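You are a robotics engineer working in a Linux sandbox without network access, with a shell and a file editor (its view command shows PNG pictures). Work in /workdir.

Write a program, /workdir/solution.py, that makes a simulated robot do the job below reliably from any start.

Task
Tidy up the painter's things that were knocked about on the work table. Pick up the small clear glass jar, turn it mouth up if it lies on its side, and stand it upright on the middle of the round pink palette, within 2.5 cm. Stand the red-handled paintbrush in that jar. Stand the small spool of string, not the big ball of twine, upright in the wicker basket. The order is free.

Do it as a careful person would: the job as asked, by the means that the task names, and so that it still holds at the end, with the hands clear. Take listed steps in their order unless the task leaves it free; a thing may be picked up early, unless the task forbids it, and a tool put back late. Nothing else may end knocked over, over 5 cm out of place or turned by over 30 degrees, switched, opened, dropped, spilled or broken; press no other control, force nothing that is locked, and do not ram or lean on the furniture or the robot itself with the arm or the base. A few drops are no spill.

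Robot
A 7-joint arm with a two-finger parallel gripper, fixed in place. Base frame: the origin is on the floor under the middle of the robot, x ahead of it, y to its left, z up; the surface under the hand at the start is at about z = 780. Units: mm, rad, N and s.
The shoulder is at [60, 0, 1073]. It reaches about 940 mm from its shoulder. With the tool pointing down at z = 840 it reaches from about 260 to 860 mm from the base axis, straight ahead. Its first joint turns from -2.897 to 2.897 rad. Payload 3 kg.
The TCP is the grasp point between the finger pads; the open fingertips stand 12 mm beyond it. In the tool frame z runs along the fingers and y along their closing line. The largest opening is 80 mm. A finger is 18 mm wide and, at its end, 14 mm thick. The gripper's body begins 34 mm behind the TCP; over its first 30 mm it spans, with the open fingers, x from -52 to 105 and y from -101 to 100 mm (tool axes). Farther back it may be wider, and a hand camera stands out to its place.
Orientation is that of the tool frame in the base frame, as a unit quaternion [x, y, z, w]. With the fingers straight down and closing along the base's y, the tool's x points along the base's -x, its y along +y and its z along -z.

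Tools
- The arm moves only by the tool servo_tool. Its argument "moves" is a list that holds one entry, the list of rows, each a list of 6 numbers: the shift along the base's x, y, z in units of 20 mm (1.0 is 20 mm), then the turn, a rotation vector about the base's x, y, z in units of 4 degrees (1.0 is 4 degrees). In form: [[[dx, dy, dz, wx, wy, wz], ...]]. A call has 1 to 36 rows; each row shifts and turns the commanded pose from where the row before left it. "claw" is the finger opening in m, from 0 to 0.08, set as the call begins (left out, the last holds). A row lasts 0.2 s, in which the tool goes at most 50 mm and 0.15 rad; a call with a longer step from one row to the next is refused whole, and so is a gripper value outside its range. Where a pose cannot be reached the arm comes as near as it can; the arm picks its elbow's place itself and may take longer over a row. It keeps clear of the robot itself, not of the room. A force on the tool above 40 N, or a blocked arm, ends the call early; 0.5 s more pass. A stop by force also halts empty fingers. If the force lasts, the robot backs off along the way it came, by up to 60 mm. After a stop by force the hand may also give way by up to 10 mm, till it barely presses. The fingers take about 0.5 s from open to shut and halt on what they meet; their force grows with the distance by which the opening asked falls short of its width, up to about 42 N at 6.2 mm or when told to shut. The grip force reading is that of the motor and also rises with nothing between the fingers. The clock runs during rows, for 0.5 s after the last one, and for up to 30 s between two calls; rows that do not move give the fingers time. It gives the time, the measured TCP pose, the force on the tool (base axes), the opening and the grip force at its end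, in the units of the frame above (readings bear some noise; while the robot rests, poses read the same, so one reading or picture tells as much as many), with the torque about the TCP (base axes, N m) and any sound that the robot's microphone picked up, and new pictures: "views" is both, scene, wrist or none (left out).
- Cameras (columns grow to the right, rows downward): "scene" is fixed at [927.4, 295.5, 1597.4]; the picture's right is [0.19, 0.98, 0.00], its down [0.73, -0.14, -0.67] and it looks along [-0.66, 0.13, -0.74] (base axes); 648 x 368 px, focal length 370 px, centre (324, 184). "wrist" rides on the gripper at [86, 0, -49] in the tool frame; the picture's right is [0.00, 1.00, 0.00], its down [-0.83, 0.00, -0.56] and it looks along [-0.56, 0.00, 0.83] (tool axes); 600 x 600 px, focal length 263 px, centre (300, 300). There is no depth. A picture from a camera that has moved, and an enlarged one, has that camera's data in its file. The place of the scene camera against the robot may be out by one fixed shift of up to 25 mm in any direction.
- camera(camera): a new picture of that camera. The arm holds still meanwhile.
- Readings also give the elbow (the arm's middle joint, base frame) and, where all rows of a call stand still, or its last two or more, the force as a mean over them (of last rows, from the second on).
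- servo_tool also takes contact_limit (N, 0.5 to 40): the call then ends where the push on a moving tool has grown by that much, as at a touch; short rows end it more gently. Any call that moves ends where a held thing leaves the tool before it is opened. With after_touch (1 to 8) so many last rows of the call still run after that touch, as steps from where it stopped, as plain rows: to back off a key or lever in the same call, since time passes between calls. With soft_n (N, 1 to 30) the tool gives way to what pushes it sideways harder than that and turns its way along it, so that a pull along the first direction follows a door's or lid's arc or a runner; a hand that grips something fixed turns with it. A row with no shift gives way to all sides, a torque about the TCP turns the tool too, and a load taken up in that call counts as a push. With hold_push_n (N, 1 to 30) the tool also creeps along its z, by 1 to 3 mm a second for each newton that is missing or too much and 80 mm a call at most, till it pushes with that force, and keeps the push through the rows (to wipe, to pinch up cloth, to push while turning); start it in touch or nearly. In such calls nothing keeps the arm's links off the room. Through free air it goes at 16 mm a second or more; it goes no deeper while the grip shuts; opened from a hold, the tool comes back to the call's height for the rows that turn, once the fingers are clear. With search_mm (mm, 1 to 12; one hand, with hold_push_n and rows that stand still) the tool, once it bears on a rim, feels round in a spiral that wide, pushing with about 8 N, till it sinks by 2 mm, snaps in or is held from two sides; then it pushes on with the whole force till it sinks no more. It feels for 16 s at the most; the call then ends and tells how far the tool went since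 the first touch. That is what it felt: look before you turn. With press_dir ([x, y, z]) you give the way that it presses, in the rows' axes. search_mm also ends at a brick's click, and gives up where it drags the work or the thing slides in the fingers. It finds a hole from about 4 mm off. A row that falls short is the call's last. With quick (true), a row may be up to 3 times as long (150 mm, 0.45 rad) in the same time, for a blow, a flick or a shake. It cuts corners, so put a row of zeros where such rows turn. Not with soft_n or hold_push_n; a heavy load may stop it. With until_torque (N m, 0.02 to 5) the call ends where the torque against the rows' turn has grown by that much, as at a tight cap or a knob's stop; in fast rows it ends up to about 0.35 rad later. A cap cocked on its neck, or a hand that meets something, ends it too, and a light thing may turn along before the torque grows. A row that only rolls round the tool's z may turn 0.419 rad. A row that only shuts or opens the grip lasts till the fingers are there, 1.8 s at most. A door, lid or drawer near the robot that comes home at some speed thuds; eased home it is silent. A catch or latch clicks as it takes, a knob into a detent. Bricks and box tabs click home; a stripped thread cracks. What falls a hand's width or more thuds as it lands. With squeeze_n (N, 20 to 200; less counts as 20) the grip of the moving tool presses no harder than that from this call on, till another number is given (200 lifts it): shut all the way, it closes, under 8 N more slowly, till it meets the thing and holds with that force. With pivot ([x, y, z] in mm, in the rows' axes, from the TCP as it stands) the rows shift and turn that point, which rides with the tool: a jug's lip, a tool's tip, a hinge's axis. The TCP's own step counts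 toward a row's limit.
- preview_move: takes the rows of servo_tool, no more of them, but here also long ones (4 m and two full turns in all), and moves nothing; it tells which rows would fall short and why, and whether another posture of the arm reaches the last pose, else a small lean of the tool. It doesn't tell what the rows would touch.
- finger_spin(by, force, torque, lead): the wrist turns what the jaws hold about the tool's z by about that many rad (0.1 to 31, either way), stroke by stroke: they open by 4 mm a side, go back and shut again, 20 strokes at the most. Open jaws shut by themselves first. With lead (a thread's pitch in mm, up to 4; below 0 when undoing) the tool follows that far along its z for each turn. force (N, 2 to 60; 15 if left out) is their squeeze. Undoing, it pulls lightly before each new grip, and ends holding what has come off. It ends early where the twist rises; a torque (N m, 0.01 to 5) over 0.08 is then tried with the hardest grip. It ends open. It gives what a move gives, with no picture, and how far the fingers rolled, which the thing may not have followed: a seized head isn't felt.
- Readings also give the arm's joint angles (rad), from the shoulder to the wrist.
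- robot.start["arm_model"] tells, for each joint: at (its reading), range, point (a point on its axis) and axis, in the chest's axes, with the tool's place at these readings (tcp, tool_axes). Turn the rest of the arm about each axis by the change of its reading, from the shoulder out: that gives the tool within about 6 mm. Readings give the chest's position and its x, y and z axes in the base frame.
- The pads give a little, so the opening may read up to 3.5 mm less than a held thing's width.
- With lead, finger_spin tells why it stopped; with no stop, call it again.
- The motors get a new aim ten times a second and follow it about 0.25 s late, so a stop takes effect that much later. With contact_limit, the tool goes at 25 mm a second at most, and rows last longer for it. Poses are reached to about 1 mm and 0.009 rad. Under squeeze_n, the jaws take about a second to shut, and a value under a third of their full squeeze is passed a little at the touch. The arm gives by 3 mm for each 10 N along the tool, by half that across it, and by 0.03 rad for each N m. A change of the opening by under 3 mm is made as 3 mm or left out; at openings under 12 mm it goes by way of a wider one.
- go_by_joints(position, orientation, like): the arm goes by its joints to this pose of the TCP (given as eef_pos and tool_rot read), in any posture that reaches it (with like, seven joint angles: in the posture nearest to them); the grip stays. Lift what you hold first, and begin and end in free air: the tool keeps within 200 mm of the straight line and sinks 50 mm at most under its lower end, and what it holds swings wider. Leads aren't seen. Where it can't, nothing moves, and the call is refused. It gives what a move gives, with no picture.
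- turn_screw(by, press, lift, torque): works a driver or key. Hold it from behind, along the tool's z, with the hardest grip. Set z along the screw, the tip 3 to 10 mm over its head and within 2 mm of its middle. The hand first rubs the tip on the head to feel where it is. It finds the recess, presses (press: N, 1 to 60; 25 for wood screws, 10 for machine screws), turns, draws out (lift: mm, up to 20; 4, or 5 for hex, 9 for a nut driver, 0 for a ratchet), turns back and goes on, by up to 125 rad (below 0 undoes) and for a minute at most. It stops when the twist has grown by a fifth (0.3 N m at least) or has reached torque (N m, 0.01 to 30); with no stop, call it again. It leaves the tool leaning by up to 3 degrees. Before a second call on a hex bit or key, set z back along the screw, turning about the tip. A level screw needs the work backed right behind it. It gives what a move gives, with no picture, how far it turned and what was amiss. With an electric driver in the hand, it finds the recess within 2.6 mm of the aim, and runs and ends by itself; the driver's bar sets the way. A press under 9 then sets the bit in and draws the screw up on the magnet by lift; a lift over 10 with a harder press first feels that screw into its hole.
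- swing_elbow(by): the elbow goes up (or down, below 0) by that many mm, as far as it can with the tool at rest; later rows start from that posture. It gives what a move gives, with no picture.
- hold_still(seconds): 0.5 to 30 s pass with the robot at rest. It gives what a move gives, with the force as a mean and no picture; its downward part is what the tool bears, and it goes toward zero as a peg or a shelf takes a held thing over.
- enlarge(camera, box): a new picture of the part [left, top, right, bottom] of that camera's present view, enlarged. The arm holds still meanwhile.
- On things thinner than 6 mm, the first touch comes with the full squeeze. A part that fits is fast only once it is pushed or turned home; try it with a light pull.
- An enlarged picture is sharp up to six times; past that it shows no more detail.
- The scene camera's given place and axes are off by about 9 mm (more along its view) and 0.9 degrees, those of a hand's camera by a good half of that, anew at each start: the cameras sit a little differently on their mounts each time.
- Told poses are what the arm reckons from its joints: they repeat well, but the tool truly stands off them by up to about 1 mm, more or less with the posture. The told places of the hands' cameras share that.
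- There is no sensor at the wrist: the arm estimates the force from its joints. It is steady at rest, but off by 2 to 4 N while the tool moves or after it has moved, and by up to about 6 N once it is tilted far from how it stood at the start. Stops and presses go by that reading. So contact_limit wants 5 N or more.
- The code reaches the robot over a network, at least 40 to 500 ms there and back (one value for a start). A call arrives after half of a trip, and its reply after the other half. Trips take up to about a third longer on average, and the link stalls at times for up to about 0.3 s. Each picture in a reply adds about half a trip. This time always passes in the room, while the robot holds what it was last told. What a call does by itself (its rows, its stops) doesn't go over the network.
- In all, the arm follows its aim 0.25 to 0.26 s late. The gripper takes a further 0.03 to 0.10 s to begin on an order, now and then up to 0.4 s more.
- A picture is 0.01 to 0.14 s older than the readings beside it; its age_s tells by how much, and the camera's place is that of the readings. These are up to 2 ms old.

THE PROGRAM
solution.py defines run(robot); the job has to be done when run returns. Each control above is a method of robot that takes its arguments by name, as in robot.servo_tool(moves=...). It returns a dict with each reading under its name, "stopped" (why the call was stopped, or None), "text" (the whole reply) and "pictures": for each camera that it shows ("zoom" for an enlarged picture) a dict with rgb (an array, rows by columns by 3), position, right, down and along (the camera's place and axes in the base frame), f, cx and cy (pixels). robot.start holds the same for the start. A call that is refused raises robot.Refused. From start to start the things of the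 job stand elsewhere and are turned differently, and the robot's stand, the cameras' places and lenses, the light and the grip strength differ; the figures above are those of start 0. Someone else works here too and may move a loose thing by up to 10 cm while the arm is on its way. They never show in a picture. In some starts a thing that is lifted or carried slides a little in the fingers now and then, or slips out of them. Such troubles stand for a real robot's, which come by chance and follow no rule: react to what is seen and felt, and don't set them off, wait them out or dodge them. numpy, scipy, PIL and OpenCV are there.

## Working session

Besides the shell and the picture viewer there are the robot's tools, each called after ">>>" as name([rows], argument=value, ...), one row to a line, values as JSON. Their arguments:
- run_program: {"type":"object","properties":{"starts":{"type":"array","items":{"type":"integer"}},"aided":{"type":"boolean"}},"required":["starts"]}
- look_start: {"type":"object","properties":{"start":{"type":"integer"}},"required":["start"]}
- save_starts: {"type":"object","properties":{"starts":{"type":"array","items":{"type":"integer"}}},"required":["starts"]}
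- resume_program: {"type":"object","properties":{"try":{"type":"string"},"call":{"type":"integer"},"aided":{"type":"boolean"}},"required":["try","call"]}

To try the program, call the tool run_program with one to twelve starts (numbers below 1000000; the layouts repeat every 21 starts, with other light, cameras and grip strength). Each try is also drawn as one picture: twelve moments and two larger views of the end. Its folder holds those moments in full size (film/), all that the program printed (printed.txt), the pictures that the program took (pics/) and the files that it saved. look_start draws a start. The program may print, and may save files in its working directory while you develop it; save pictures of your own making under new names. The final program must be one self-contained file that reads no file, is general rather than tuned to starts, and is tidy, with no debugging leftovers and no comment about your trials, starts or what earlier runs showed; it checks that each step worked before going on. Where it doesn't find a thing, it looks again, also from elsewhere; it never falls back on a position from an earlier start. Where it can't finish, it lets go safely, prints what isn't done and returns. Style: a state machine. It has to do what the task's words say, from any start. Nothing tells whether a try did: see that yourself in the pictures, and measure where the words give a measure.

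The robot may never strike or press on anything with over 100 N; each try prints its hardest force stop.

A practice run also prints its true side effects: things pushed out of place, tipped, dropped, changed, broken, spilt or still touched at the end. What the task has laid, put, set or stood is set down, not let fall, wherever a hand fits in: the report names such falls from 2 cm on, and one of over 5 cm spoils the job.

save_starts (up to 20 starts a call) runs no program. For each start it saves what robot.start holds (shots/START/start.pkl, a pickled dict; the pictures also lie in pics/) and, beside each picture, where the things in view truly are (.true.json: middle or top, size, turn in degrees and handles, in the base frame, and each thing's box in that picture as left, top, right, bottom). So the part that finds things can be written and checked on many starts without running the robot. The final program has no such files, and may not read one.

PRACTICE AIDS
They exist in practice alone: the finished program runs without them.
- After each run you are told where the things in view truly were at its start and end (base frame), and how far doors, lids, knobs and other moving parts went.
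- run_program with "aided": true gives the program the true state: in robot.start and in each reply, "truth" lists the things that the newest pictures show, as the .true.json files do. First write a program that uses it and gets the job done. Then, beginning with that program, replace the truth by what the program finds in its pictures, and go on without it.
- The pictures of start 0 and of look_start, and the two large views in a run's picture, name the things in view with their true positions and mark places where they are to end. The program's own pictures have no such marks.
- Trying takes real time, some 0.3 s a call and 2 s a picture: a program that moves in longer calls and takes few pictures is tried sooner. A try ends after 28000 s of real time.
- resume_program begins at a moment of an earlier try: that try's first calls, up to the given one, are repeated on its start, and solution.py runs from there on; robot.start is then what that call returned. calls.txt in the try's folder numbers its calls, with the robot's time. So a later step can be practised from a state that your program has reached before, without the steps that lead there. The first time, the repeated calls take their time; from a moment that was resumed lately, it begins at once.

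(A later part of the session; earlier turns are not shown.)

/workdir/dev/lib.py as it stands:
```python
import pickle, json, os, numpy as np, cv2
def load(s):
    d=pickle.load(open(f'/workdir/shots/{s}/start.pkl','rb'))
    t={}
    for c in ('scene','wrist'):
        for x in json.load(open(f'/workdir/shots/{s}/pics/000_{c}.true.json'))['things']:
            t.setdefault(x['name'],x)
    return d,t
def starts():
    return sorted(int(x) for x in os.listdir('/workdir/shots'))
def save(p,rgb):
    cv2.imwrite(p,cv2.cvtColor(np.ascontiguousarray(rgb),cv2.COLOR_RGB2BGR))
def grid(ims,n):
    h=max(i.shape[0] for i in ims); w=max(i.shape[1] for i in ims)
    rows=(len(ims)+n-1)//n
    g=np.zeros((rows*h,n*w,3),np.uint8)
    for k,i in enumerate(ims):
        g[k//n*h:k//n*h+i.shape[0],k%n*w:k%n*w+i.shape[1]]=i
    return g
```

>>> run_program(starts=[4,11,15], aided=true)

```text
start 4: the program ran to its end; ended at 35 s after 13 calls; force stops 0; side effects: none; picture: runs/004_start4/film.png
truly, at the start (base frame, mm): brush jar middle [481.0, -14.0, 811.0], turned 4.0 degrees; round palette middle [517.0, 239.0, 786.0], turned -16.0 degrees; string spool middle [338.0, 304.0, 818.0], turned -31.0 degrees; wicker basket top [869.0, 56.0, 786.0], turned -20.0 degrees; wash brush middle [423.0, 66.0, 786.0], turned 26.0 degrees; wash brush jar top [481.0, -52.0, 810.0], turned 4.0 degrees; twine ball middle [490.0, -136.0, 829.0], turned 90.0 degrees
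truly, at the end (base frame, mm): brush jar middle [481.0, -14.0, 811.0], turned 4.0 degrees; round palette middle [517.0, 239.0, 786.0], turned -16.0 degrees; string spool middle [338.0, 304.0, 818.0], turned -31.0 degrees; wicker basket top [869.0, 56.0, 786.0], turned -20.0 degrees; wash brush middle [423.0, 66.0, 786.0], turned 26.0 degrees; wash brush jar top [481.0, -52.0, 810.0], turned 4.0 degrees; wicker basket middle [869.0, 56.0, 830.0], turned -20.0 degrees; twine ball middle [490.0, -136.0, 829.0], turned 90.0 degrees
truly, parts that move: stickered laptop lid turns from 0 (shut) to 135 (open) degrees: 107 at the start, 107 to 107 on the way, 107 at the end
s0 None [-0.3 -0.1 -0.1] [-0.033, -0.079, 0.068, 1.787, -0.077, 1.625, -0.394] 2.6 [-1.1, -2.0, -0.4]
s1 None [0.1 0.5 0.4] [0.265, 0.36, 0.284, 1.239, -0.094, 1.642, 0.056] 5.7 [-0.7, -1.7, 0.9]
s2 None [-0.2  0.  -0.2] [0.436, -0.091, 0.464, 1.787, 0.115, 1.628, 0.356] 8.8 [-0.9, -1.1, 0.5]
s3 None [0.6 0.7 0.4] [0.26, -0.295, 0.194, 2.072, 0.038, 1.71, -0.045] 11.4 [0.1, -0.9, -1.0]
jar0 None [-1.2 -0.1  0.3] [0.012, 0.105, -0.045, 2.173, 0.002, 1.124, -0.003] 14.6 [-0.1, -2.8, -1.3]
jar1 None [ 0.5 -1.1 -0.1] [0.124, 0.166, 0.052, 2.175, 0.049, 1.056, 0.178] 16.6 [-0.2, -2.7, 0.2]
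jar2 None [0.2 0.6 0.1] [-0.106, 0.188, -0.134, 2.147, -0.028, 1.063, -0.192] 19.3 [-1.4, -2.3, 0.3]
brush0 None [-0.7 -0.4 -0.4] [0.11, -0.042, 0.072, 2.354, 0.0, 1.089, 0.002] 21.9 [0.9, -1.2, -0.8]
spool0 None [-0.2 -0.7 -0.3] [0.436, 0.086, 0.398, 2.203, -0.031, 1.124, 0.024] 24.9 [-0.1, -1.7, 0.0]
spool1 None [ 0.   0.4 -0.1] [0.476, -0.356, 0.368, 2.71, 0.183, 0.77, -0.14] 26.7 [-0.3, -1.2, -1.5]
b0 None [ 0.3 -0.8  1. ] [0.108, 0.215, 0.129, 1.587, -0.061, 1.267, 0.386] 30.6 [-1.1, -1.4, 0.9]
b1 None [ 1.   0.7 -0.4] [0.007, 0.705, 0.101, 1.016, -0.068, 1.248, 0.028] 33.0 [-0.6, -1.1, -2.2]
b2 None [-0.4 -0.8  0.3] [-0.141, 0.215, 0.115, 1.588, -0.002, 1.253, -0.305] 35.2 [-0.6, -2.0, -1.2]

start 11: the program ran to its end; ended at 33 s after 13 calls; force stops 0; side effects: none; picture: runs/004_start11/film.png
truly, at the start (base frame, mm): brush jar middle [527.0, 313.0, 823.0], turned 135.0 degrees; round palette middle [397.0, 476.0, 786.0], turned 15.0 degrees; string spool middle [74.0, 465.0, 818.0], turned 20.0 degrees; wicker basket top [679.0, 584.0, 786.0], turned 167.0 degrees; wash brush middle [246.0, 455.0, 786.0], turned -175.0 degrees; twine ball middle [583.0, 250.0, 829.0], turned 138.0 degrees
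truly, at the end (base frame, mm): brush jar middle [527.0, 313.0, 823.0], turned 135.0 degrees; round palette middle [397.0, 476.0, 786.0], turned 15.0 degrees; string spool middle [74.0, 465.0, 818.0], turned 20.0 degrees; wicker basket top [679.0, 584.0, 786.0], turned 167.0 degrees; wash brush middle [246.0, 455.0, 786.0], turned -175.0 degrees; wash brush jar top [527.0, 313.0, 784.0], turned 135.0 degrees; twine ball middle [583.0, 250.0, 829.0], turned 138.0 degrees; wicker basket middle [679.0, 584.0, 830.0], turned 167.0 degrees
truly, parts that move: stickered laptop lid turns from 0 (shut) to 135 (open) degrees: 107 at the start, 107 to 107 on the way, 107 at the end
s0 None [-0.1 -0.5 -0.1] [0.787, -0.08, -0.264, 1.785, -0.096, 1.628, -0.377] 2.5 [0.1, -0.4, -0.9]
s1 None [-0.7  0.5  0.7] [1.021, 0.356, -0.089, 1.23, 0.026, 1.648, -0.016] 5.3 [-0.4, -1.1, -0.1]
s2 None [ 0.9 -0.1 -0.2] [1.227, -0.082, 0.166, 1.789, 0.091, 1.625, 0.382] 8.1 [0.9, -0.1, -1.0]
s3 None [-0.4  0.2  0.8] [1.086, -0.291, -0.115, 2.073, -0.024, 1.705, 0.028] 10.5 [0.3, 0.9, -1.4]
jar0 None [ 0.3 -0.   0. ] [0.833, 0.531, -0.298, 1.564, 0.143, 1.339, -0.087] 13.7 [0.6, -0.4, -1.0]
jar1 None [ 0.8  0.6 -0.5] [0.684, 1.077, -0.236, 0.688, 0.192, 1.648, -0.056] 15.6 [0.3, -0.2, 0.3]
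jar2 None [ 0.4 -0.7  0.8] [0.899, 0.244, -0.319, 2.08, 0.082, 1.094, -0.061] 18.1 [1.0, -0.6, -0.9]
brush0 None [-0.8 -0.4 -0.4] [1.232, 0.297, -0.054, 1.899, 0.014, 1.206, -0.014] 21.1 [1.4, -1.4, -0.7]
spool0 None [ 0.3 -0.2  0. ] [1.396, 0.227, 0.152, 2.005, -0.035, 1.176, 0.028] 23.2 [0.0, -2.0, -1.0]
spool1 None [-0.4  0.1  0.1] [1.372, -0.171, 0.169, 2.545, 0.042, 0.768, -0.03] 24.8 [0.9, -0.5, 0.8]
b0 None [-1.   0.6  0.5] [1.031, 0.211, -0.138, 1.592, -0.002, 1.258, 0.34] 28.4 [1.1, -0.2, 0.1]
b1 None [ 0.4 -0.   0.7] [0.85, 0.71, -0.159, 1.014, 0.117, 1.248, -0.047] 30.6 [1.5, -0.1, 0.2]
b2 None [ 1.1  0.1 -0.1] [0.785, 0.211, -0.155, 1.592, 0.068, 1.257, -0.344] 32.5 [0.1, 0.1, 0.1]

start 15: the program ran to its end; ended at 36 s after 13 calls; force stops 0; side effects: none; picture: runs/004_start15/film.png
truly, at the start (base frame, mm): brush jar middle [484.0, 213.0, 819.0], turned 56.0 degrees; round palette middle [465.0, 272.0, 786.0], turned -174.0 degrees; string spool middle [294.0, 403.0, 818.0], turned -159.0 degrees; wicker basket top [925.0, 237.0, 786.0], turned 40.0 degrees; wash brush middle [301.0, 181.0, 786.0], turned 61.0 degrees; wash brush jar top [485.0, 176.0, 810.0], turned 56.0 degrees; twine ball middle [490.0, 67.0, 829.0], turned 91.0 degrees
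truly, at the end (base frame, mm): brush jar middle [484.0, 213.0, 819.0], turned 56.0 degrees; round palette middle [465.0, 272.0, 786.0], turned -174.0 degrees; string spool middle [294.0, 403.0, 818.0], turned -159.0 degrees; wicker basket top [925.0, 237.0, 786.0], turned 40.0 degrees; wash brush middle [301.0, 181.0, 786.0], turned 61.0 degrees; wash brush jar top [485.0, 176.0, 810.0], turned 56.0 degrees; twine ball middle [490.0, 67.0, 829.0], turned 91.0 degrees; stickered laptop lid middle [805.0, -170.0, 876.0], turned to 107.0 degrees (shut 0.0, open 135.0); wicker basket middle [925.0, 237.0, 830.0], turned 40.0 degrees
truly, parts that move: stickered laptop lid turns from 0 (shut) to 135 (open) degrees: 107 at the start, 107 to 107 on the way, 107 at the end
s0 None [-0.1 -0.2  0.3] [0.134, -0.08, 0.012, 1.789, -0.08, 1.623, -0.391] 2.1 [-0.9, -0.2, -2.0]
s1 None [-0.   0.3 -1. ] [0.412, 0.363, 0.236, 1.227, -0.075, 1.651, 0.045] 5.3 [0.1, 0.2, -1.5]
s2 None [ 0.1 -0.6  0.9] [0.588, -0.086, 0.428, 1.787, 0.108, 1.627, 0.361] 8.6 [-0.9, -1.1, 0.8]
s3 None [-0.3  0.6 -0.3] [0.403, -0.291, 0.162, 2.07, 0.035, 1.71, -0.047] 11.3 [-0.9, -0.1, 0.2]
jar0 None [ 0.4 -0.6  0.1] [0.344, 0.248, 0.129, 1.972, -0.03, 1.183, 0.023] 14.3 [-0.1, -0.8, -0.8]
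jar1 None [-0.7  0.4 -0.3] [0.459, 0.447, 0.183, 1.765, -0.042, 1.196, 0.194] 16.4 [-0.5, 0.1, -0.8]
jar2 None [ 0.5  0.  -0.7] [0.227, 0.187, 0.059, 2.145, -0.068, 1.066, -0.136] 19.2 [-0.3, 1.1, -1.3]
brush0 None [-0.5  0.3  0.8] [0.405, -0.237, 0.236, 2.569, 0.063, 1.072, -0.052] 22.0 [0.4, -0.6, 0.2]
spool0 None [-0.2 -0.3 -0.4] [0.62, 0.25, 0.45, 2.0, -0.11, 1.183, 0.082] 24.7 [-1.3, -2.0, -1.2]
spool1 None [-0.5  0.3  0.2] [0.592, -0.185, 0.456, 2.543, 0.115, 0.768, -0.087] 26.7 [-0.5, 0.8, -1.2]
b0 None [ 0.3 -0.2 -0.7] [0.262, 0.213, 0.18, 1.588, -0.068, 1.265, 0.384] 30.6 [0.3, 0.1, -0.8]
b1 None [-0.3  0.3  0.3] [0.213, 0.716, 0.096, 0.997, -0.073, 1.257, 0.03] 33.2 [-0.6, 0.0, -1.2]
b2 None [ 0.5 -0.6 -0.5] [0.056, 0.215, 0.115, 1.587, 0.003, 1.26, -0.302] 35.6 [1.5, 1.0, -1.6]
```

```bash
cd /workdir; python3 -c "
import sys; sys.path.insert(0,'dev')
from lib import *
ims=[]
for s,tags in ((4,('s1','jar0','b1')),(15,('jar1','spool1','b0'))):
    o=dict(pickle.load(open(f'runs/004_start{s}/data.pkl','rb')))
    for t in tags: ims.append(o[t]['pictures']['wrist']['rgb'])
    print([x for x in o['b1']['truth'] if 'basket' in x['name']])
save('dev/t.png',grid(ims,3))
o=dict(pickle.load(open(f'runs/004_start15/data.pkl','rb')))
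for k in o:
  for x in o[k]['truth']:
    if x['name'].startswith('stick') : print(k,x)
"
```

```text
[{'name': 'wicker basket', 'top': [869.0, 56.0, 786.0], 'size': [130.0, 130.0], 'yaw': -20.0}, {'name': 'wicker basket', 'centre': [869.0, 56.0, 830.0], 'size': [264.0, 257.0, 101.0], 'yaw': -20.0, 'tilt': 0, 'foot_top_z': [780.0, 881.0]}]
[{'name': 'wicker basket', 'top': [925.0, 237.0, 786.0], 'size': [130.0, 130.0], 'yaw': 40.0}, {'name': 'wicker basket', 'centre': [925.0, 237.0, 830.0], 'size': [264.0, 257.0, 101.0], 'yaw': 40.0, 'tilt': 0, 'foot_top_z': [780.0, 881.0]}]
jar2 {'name': 'stickered laptop lid', 'centre': [805.0, -170.0, 876.0], 'handles': [[781.0, -170.0, 955.0]], 'moves': 'turns', 'axis': [0.0, -1.0, 0.0], 'pivot': [830.0, -170.0, 794.0], 'now': 107.0, 'shut_open': [0.0, 135.0]}
b1 {'name': 'stickered laptop lid', 'centre': [805.0, -170.0, 876.0], 'handles': [[781.0, -170.0, 955.0]], 'moves': 'turns', 'axis': [0.0, -1.0, 0.0], 'pivot': [830.0, -170.0, 794.0], 'now': 107.0, 'shut_open': [0.0, 135.0]}
b2 {'name': 'stickered laptop lid', 'centre': [805.0, -170.0, 876.0], 'handles': [[781.0, -170.0, 955.0]], 'moves': 'turns', 'axis': [0.0, -1.0, 0.0], 'pivot': [830.0, -170.0, 794.0], 'now': 107.0, 'shut_open': [0.0, 135.0]}
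```

View /workdir/dev/t.png

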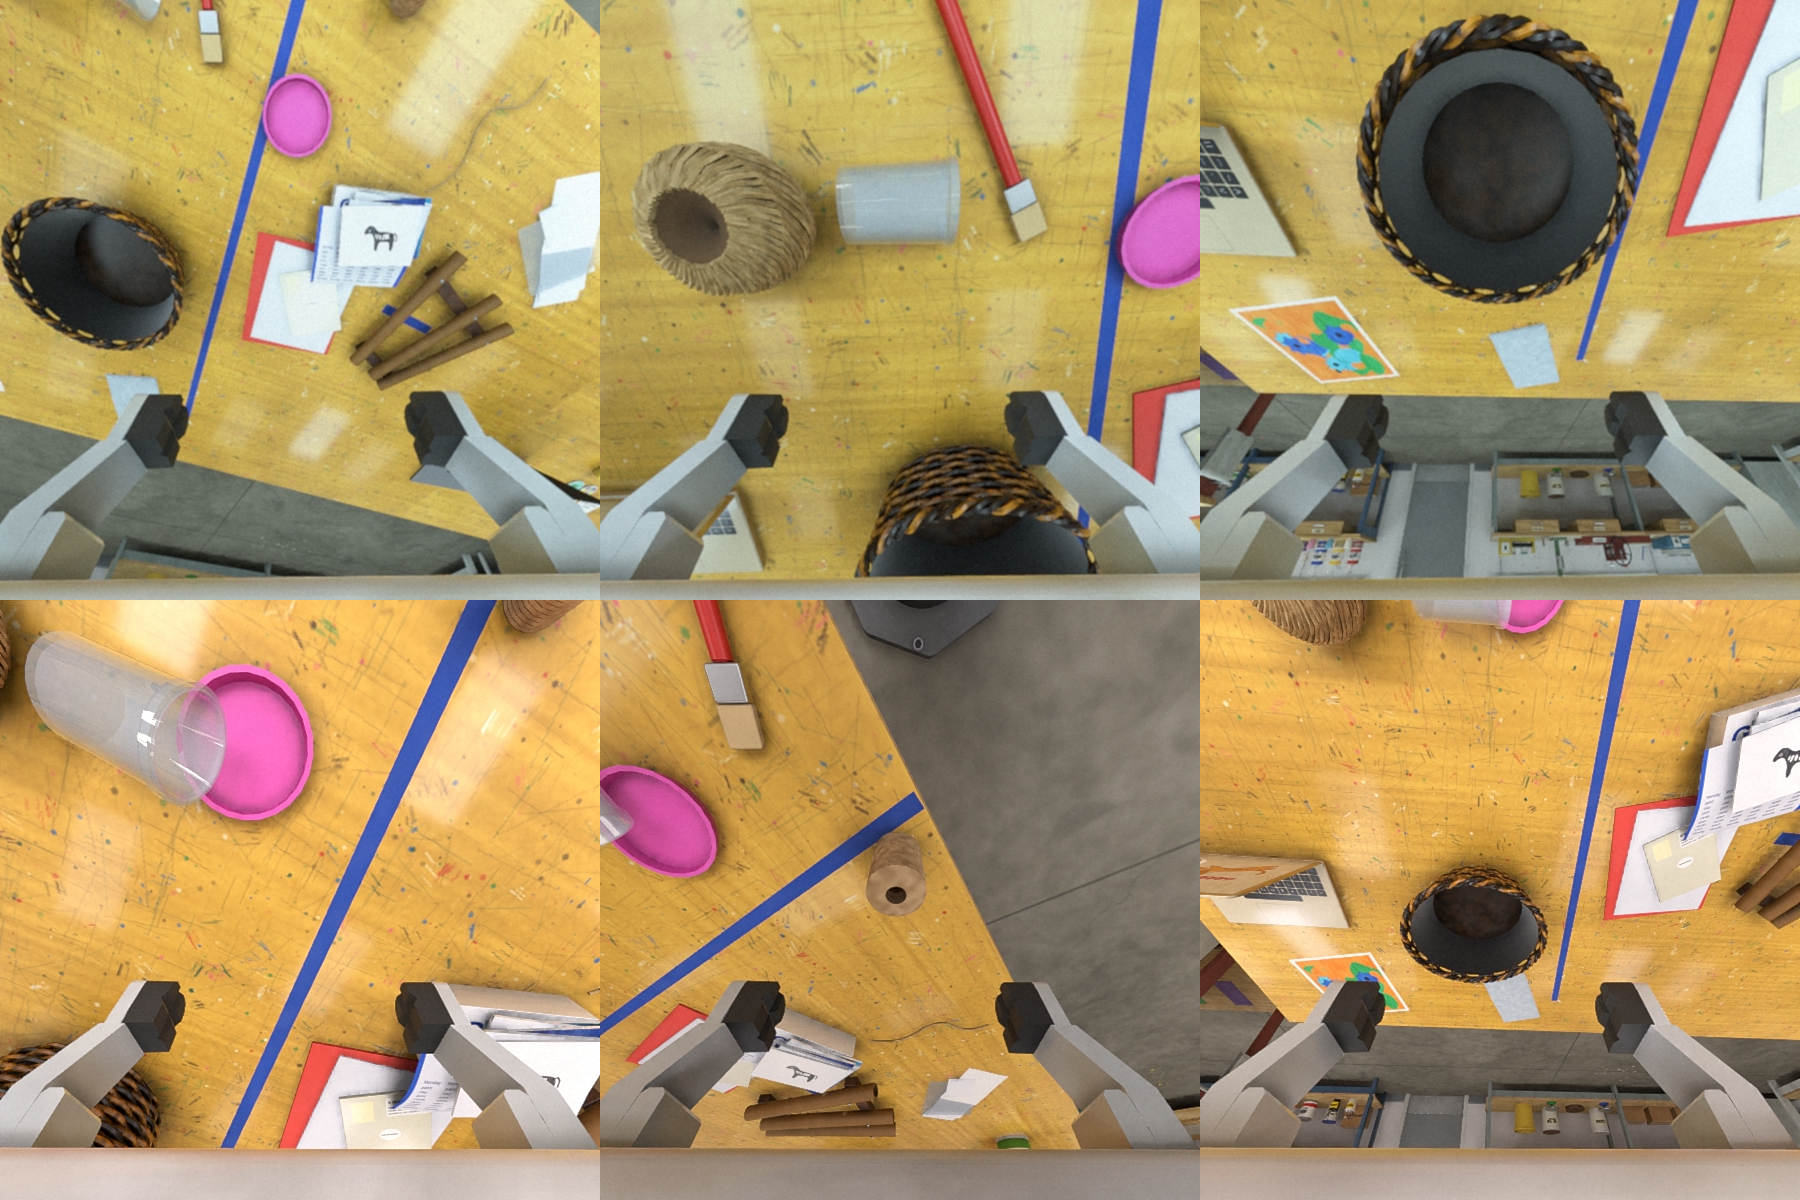

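```bash
cd /workdir; cat > dev/cal.py <<'E'
import sys; sys.path.insert(0,'/workdir/dev')
from lib import *
import time, itertools
from scipy.spatial.transform import Rotation as Ro
from scipy.optimize import least_squares
np.set_printoptions(precision=2,suppress=True,linewidth=200)
TZ=780.
def cam(p,x):
    A=np.array([p['right'],p['down'],p['along']]).T
    return p['position']+A@x[:3], A@Ro.from_rotvec(x[3:6]).as_matrix()
def back(p,x,uv,z=TZ,fs=1):
    C,A=cam(p,x); d=np.c_[(uv-[p['cx'],p['cy']])/(p['f']*fs),np.ones(len(uv))]@A.T
    return C+d*((z-C[2])/d[:,2])[:,None]
def proj(p,x,X):
    C,A=cam(p,x); d=(X-C)@A
    return d[...,:2]/d[...,2:]*p['f']+[p['cx'],p['cy']]
def feats(p):
    g=cv2.cvtColor(p['rgb'],cv2.COLOR_RGB2GRAY); m=np.zeros(g.shape,np.uint8); m[:380]=255
    k,d=cv2.SIFT_create(1500,contrastThreshold=0.015).detectAndCompute(g,m)
    return np.array([q.pt for q in k]),d
def calib(P,free=False,off=0.):
    F=[feats(p) for p in P]; M=[]; z=np.zeros(6)
    for i,j in itertools.combinations(range(len(P)),2):
        a=back(P[i],z,F[i][0]); b=back(P[j],z,F[j][0])
        mask=(np.linalg.norm(a[:,None]-b[None],axis=2)<45).astype(np.uint8)
        m=[q[0] for q in cv2.BFMatcher().knnMatch(F[i][1],F[j][1],2,mask=mask) if len(q)==2 and q[0].distance<.75*q[1].distance]
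        if len(m)<12: continue
        u=F[i][0][[q.queryIdx for q in m]]; v=F[j][0][[q.trainIdx for q in m]]
        H,ok=cv2.findHomography(u,v,cv2.RANSAC,1.5); ok=ok.ravel()>0
        if ok.sum()>=12: M.append((i,j,u[ok]+off,v[ok]+off))
    def res(x):
        tz=TZ+x[6] if free else TZ; fs=1+x[7] if free else 1
        return np.concatenate([(back(P[i],x,u,tz,fs)-back(P[j],x,v,tz,fs))[:,:2].ravel() for i,j,u,v in M]+[x[:3]/10,x[3:6]/.02,x[6:]*.001])
    s=least_squares(res,np.zeros(8),loss='soft_l1',f_scale=.7,x_scale=[1,1,1,.002,.002,.002,1,.002])
    return s.x,[len(m[2]) for m in M],np.median(abs(s.fun))
if __name__=='__main__':
  for s in (4,11,15):
    o=dict(pickle.load(open(f'/workdir/runs/004_start{s}/data.pkl','rb')))
    for tags,free in ((('s0','s1','s2','s3'),False),(('start','s0','s1','s2','s3'),False),(list(o),False),(list(o),True)):
        t=time.time(); x,n,e=calib([o[t]['pictures']['wrist'] for t in tags],free,.25)
        print(s,x[:3],np.degrees(x[3:6]),x[6],round(x[7],4),sum(n),len(n),round(e,2),round(time.time()-t,1))
E
python3 dev/cal.py
```

```text
4 [-0.35  1.87  4.59] [0.19 0.16 0.54] 0.0 0.0 462 6 0.31 0.5
4 [1.39 0.34 4.17] [0.27 0.17 0.52] 0.0 0.0 666 9 0.29 0.6
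4 [1.   0.57 4.06] [0.28 0.16 0.53] 0.0 0.0 3043 64 0.25 3.6
4 [1.04 0.75 3.4 ] [0.28 0.16 0.54] 0.46965184874576943 0.0009 3043 64 0.24 3.4
11 [-0.97 -0.64 -5.61] [-0.42 -0.14  0.24] 0.0 0.0 290 6 0.39 0.5
11 [ 0.61 -0.84 -5.6 ] [-0.4  -0.15  0.23] 0.0 0.0 534 10 0.36 0.6
11 [ 0.6  -0.72 -5.52] [-0.38 -0.13  0.24] 0.0 0.0 3071 62 0.26 3.8
11 [ 0.57 -0.77 -5.46] [-0.37 -0.13  0.24] -0.28826762245390297 0.0007 3071 62 0.26 3.8
15 [1.55 1.37 1.42] [ 0.02  0.17 -0.42] 0.0 0.0 313 6 0.29 0.4
15 [3.16 1.72 1.43] [ 0.05  0.18 -0.42] 0.0 0.0 522 10 0.29 0.6
15 [3.03 2.31 1.51] [ 0.04  0.16 -0.42] 0.0 0.0 2969 62 0.22 3.7
15 [3.03 2.33 1.45] [ 0.03  0.16 -0.42] 0.05988485176967852 0.0 2969 62 0.22 3.8
```

```bash
cd /workdir; cat > dev/shape.py <<'E'
from cal import *
def circ(c,a,r,n=48):
    e=np.cross(a,[.3,.5,.8]); e/=np.linalg.norm(e); f=np.cross(a,e); t=np.linspace(0,2*np.pi,n,endpoint=False)
    return c+r*(np.outer(np.cos(t),e)+np.outer(np.sin(t),f))
def crop(p,x,c,half,curves,S=440):
    uv=proj(p,x,c); k=S/(2*half)
    M=np.array([[k,0,-(uv[0]-.5-half)*k],[0,k,-(uv[1]-.5-half)*k]])
    im=cv2.warpAffine(p['rgb'],M,(S,S),flags=cv2.INTER_CUBIC)
    for cu in curves:
        for q in (proj(p,x,cu)-uv+half)*k: cv2.circle(im,(int(round(q[0])),int(round(q[1]))),1,(0,0,255),-1)
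    return im
ims=[]; U=np.array([0,0,1.])
for s in (4,11):
    o=dict(pickle.load(open(f'/workdir/runs/004_start{s}/data.pkl','rb')))
    x,_,_=calib([o[t]['pictures']['wrist'] for t in o],False,.25)
    T={}
    for r in o.values():
        for t in r['truth']: T.setdefault(t['name'],t)
    c=np.array(T['brush jar']['centre']); a=c-T['wash brush jar']['top']; a/=np.linalg.norm(a)
    if s==4: a=np.array([0,1,.02])
    for t in (('jar0','jar1','jar2') if s==4 else ('jar0','jar2')): ims.append(crop(o[t]['pictures']['wrist'],x,c,85,[circ(c+a*42.5,a,32),circ(c-a*42.5,a,30)]))
    c=np.array(T['string spool']['centre'])
    ims.append(crop(o['spool1']['pictures']['wrist'],x,c,60,[circ(c+U*38,U,23),circ(c-U*38,U,23),circ(c+U*38,U,7)]))
    if s==11:
        c=np.array(T['wash brush']['centre']); y=np.radians(T['wash brush']['yaw']); a=np.array([np.cos(y),np.sin(y),0]); n=np.cross(U,a)
        ims.append(crop(o['brush0']['pictures']['wrist'],x,c,125,[np.array([c+a*k+n*w for k in range(-100,101,10) for w in (-13,13)])]))
save('/workdir/dev/t.png',grid(ims,4))
E
cd dev; python3 shape.py
```

```text
(no output)
```

View /workdir/dev/t.png

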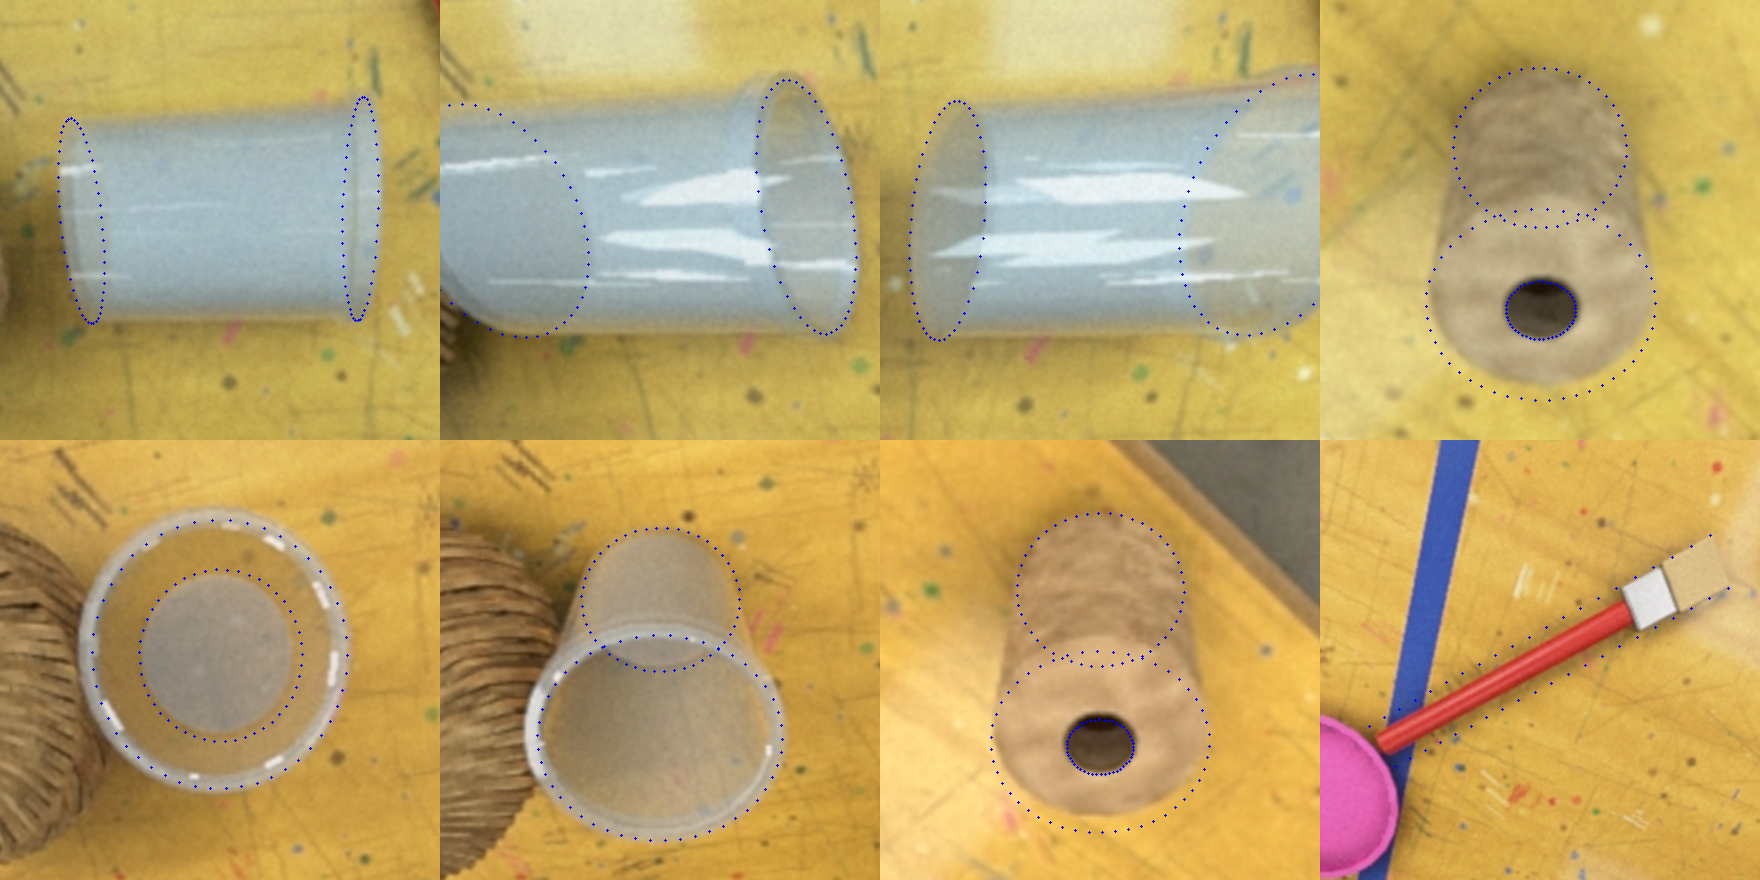

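```bash
cd /workdir
cat > dev/col.py <<'E'
from cal import *
def ref(rgb):
    f=rgb[:380].reshape(-1,3).astype(float)+1
    y=(f[:,2]<.62*f[:,1])&(f[:,1]>.6*f[:,0])&(f[:,1]<1.08*f[:,0])&(f[:,1]>100)
    return np.median(f[y],0)
z=np.zeros(6)
for s in starts():
    d,T=load(s); p=d['pictures']['wrist']; t=ref(p['rgb'])
    L=np.log((cv2.GaussianBlur(p['rgb'].astype(np.float32),(0,0),1.2)+8)/(t+8))
    F=np.dstack([L[...,0]-L[...,1],L[...,2]-L[...,1],L[...,1]])
    def at(X):
        u,v=proj(p,z,np.array(X,float)).astype(int)
        if not(3<u<596 and 3<v<385): return '      -         '
        return '%5.2f%5.2f%6.2f'%tuple(np.median(F[v-2:v+3,u-2:u+3].reshape(-1,3),0))
    c=lambda n:np.array(T[n]['centre']) if n in T else np.array([1e4,0,0])
    print('%2d'%s,'%3d %3d %3d'%tuple(t),'|J',at(c('brush jar')),'|S',at(c('string spool')-[0,0,10]),'|St',at(c('string spool')+[0,14,38]),'|B',at(c('twine ball')),'|P',at(c('round palette')),'|R',at(c('wash brush')))
E
cd dev; python3 col.py
```

```text
 0 246 203  98 |J -0.21 0.68  0.10 |S  0.02 0.33 -0.21 |St -0.01 0.38 -0.11 |B       -          |P  0.48 1.21 -0.44 |R  0.81 0.53 -0.84
 1 242 197  95 |J -0.21 0.69  0.19 |S -0.02 0.40 -0.14 |St -0.03 0.42 -0.11 |B       -          |P  0.50 1.25 -0.45 |R  0.58 0.65 -0.60
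 2 233 191  91 |J -0.23 0.67  0.05 |S  0.00 0.35 -0.17 |St -0.02 0.38 -0.07 |B       -          |P  0.50 1.21 -0.47 |R  0.70 0.57 -0.72
 3 216 176  83 |J -0.23 0.70  0.07 |S       -          |St       -          |B -0.03 0.33 -0.26 |P  0.48 1.22 -0.42 |R  0.79 0.44 -0.88
 4 218 193  97 |J -0.22 0.69  0.06 |S       -          |St       -          |B -0.04 0.33 -0.18 |P  0.57 1.25 -0.51 |R  0.80 0.59 -0.85
 5 255 213 102 |J -0.18 0.70  0.16 |S  0.06 0.32 -0.37 |St  0.01 0.39 -0.09 |B       -          |P  0.44 1.22 -0.44 |R  0.33 0.15 -0.38
 6 228 179  85 |J -0.24 0.70  0.08 |S       -          |St       -          |B -0.01 0.47 -1.01 |P  0.51 1.24 -0.43 |R  0.31 0.09 -0.68
 7 189 159  75 |J -0.23 0.70  0.09 |S       -          |St       -          |B  0.01 0.44 -1.02 |P  0.54 1.26 -0.47 |R  0.84 0.61 -0.93
 8 256 227 103 |J -0.12 0.70  0.07 |S  0.23 0.15 -1.55 |St  0.09 0.39 -0.15 |B  0.08 0.30 -0.25 |P  0.45 1.25 -0.46 |R       -         
10 232 187  84 |J -0.21 0.69  0.05 |S  0.01 0.39 -0.22 |St -0.03 0.43 -0.49 |B       -          |P  0.46 1.22 -0.37 |R  0.77 0.47 -0.81
11 243 195  93 |J -0.15 0.59 -0.27 |S       -          |St       -          |B -0.01 0.27 -0.33 |P  0.51 1.23 -0.46 |R  0.73 0.57 -0.75
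12 240 194  90 |J -0.23 0.69  0.12 |S  0.04 0.32 -0.43 |St  0.02 0.00 -0.09 |B -0.01 0.29 -0.32 |P  0.51 1.23 -0.46 |R  0.63 0.65 -0.66
13 252 181  77 |J -0.23 0.73  0.07 |S -0.05 0.45 -0.00 |St -0.03 0.45 -0.07 |B       -          |P  0.51 1.29 -0.50 |R  0.47 0.33 -0.57
14 224 181  82 |J -0.24 0.70  0.06 |S       -          |St       -          |B -0.04 0.33 -0.17 |P  0.55 1.26 -0.48 |R  0.52 0.31 -0.57
15 248 191  92 |J -0.23 0.71  0.06 |S       -          |St       -          |B  0.02 0.37 -0.94 |P  0.27 1.00 -0.36 |R  0.88 0.59 -0.91
16 212 184  92 |J -0.22 0.68  0.04 |S       -          |St       -          |B -0.02 0.30 -0.29 |P  0.47 1.19 -0.42 |R  0.14 0.07 -0.41
17 224 183  86 |J -0.21 0.69  0.24 |S  0.03 0.29 -0.27 |St  0.01 0.35 -0.18 |B  0.01 0.25 -0.28 |P  0.49 1.18 -0.43 |R       -         
18 238 195  91 |J -0.20 0.72  0.22 |S  0.03 0.32 -0.41 |St -0.04 0.41 -0.33 |B       -          |P  0.54 1.27 -0.48 |R  0.64 0.63 -0.77
19 255 223 108 |J -0.15 0.65  0.06 |S  0.12 0.28 -0.31 |St  0.09 0.36 -1.20 |B  0.06 0.27 -0.31 |P  0.51 1.21 -0.51 |R  0.57 0.18 -0.61
20 248 206 100 |J -0.22 0.68  0.09 |S       -          |St       -          |B -0.03 0.31 -0.23 |P  0.46 1.21 -0.44 |R  0.76 0.60 -0.79
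21 236 196  98 |J -0.19 0.65  0.20 |S -0.02 0.36 -0.11 |St -0.02 0.37 -0.14 |B -0.02 0.27 -0.25 |P  0.51 1.19 -0.46 |R       -         
22 252 205  98 |J -0.21 0.68  0.16 |S  0.03 0.34 -0.20 |St -0.01 0.37 -0.28 |B       -          |P  0.45 1.21 -0.44 |R  0.42 0.58 -0.45
23 223 189  94 |J -0.20 0.66  0.08 |S       -          |St       -          |B -0.00 0.31 -0.14 |P  0.47 1.17 -0.41 |R       -         
24 241 181  86 |J -0.24 0.66  0.26 |S  0.06 0.30 -0.48 |St       -          |B       -          |P  0.47 1.21 -0.42 |R  0.69 0.62 -0.70
25 243 196  93 |J -0.21 0.65  0.07 |S       -          |St       -          |B -0.01 0.31 -0.23 |P  0.45 1.18 -0.41 |R  0.77 0.58 -0.80
26 237 201  99 |J -0.22 0.67  0.07 |S  0.04 0.32 -0.44 |St -0.19 0.58 -0.49 |B -0.02 0.32 -0.23 |P  0.48 1.20 -0.41 |R  0.78 0.56 -0.81
27 240 187  82 |J -0.25 0.70  0.09 |S -0.05 0.41 -0.01 |St -0.04 0.40 -0.03 |B       -          |P  0.51 1.26 -0.45 |R  0.56 0.65 -0.53
28 221 177  86 |J -0.21 0.65  0.09 |S       -          |St       -          |B  0.08 0.35 -0.78 |P  0.43 1.14 -0.37 |R  0.80 0.58 -0.84
29 254 209 102 |J -0.18 0.65  0.05 |S -0.02 0.38 -0.02 |St  0.01 0.36 -0.11 |B  0.01 0.28 -0.20 |P  0.42 1.15 -0.42 |R       -         
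31 215 179  86 |J -0.23 0.69  0.04 |S  0.06 0.29 -0.41 |St -0.03 0.41 -0.04 |B -0.03 0.31 -0.26 |P  0.56 1.26 -0.47 |R       -         
32 230 192  92 |J -0.17 0.61 -0.06 |S       -          |St       -          |B -0.03 0.33 -0.17 |P       -          |R       -         
33 230 209 104 |J -0.20 0.67  0.14 |S  0.03 0.31 -0.29 |St -0.02 0.40 -0.07 |B       -          |P  0.49 1.22 -0.44 |R  0.55 0.24 -0.68
34 240 194  96 |J -0.20 0.66  0.07 |S       -          |St       -          |B -0.03 0.34 -0.14 |P       -          |R  0.37 0.19 -0.68
35 251 200  95 |J -0.19 0.64  0.05 |S       -          |St       -          |B  0.00 0.28 -0.18 |P  0.35 1.10 -0.34 |R  0.77 0.47 -0.80
36 193 156  73 |J -0.21 0.70  0.19 |S -0.01 0.38 -0.21 |St -0.02 0.24 -0.06 |B -0.03 0.32 -0.14 |P  0.53 1.22 -0.48 |R  0.75 0.49 -0.78
37 256 239 118 |J       -          |S  0.14 0.37 -0.28 |St  0.08 0.41 -0.09 |B       -          |P  0.41 1.15 -0.42 |R  0.60 0.17 -0.88
38 232 194 100 |J -0.19 0.63  0.04 |S       -          |St       -          |B  0.00 0.27 -0.18 |P  0.50 1.14 -0.47 |R       -         
39 220 180  88 |J -0.25 0.72  0.13 |S -0.01 0.37 -0.30 |St -0.04 0.31 -0.22 |B       -          |P  0.59 1.32 -0.51 |R  0.53 0.30 -0.68
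```

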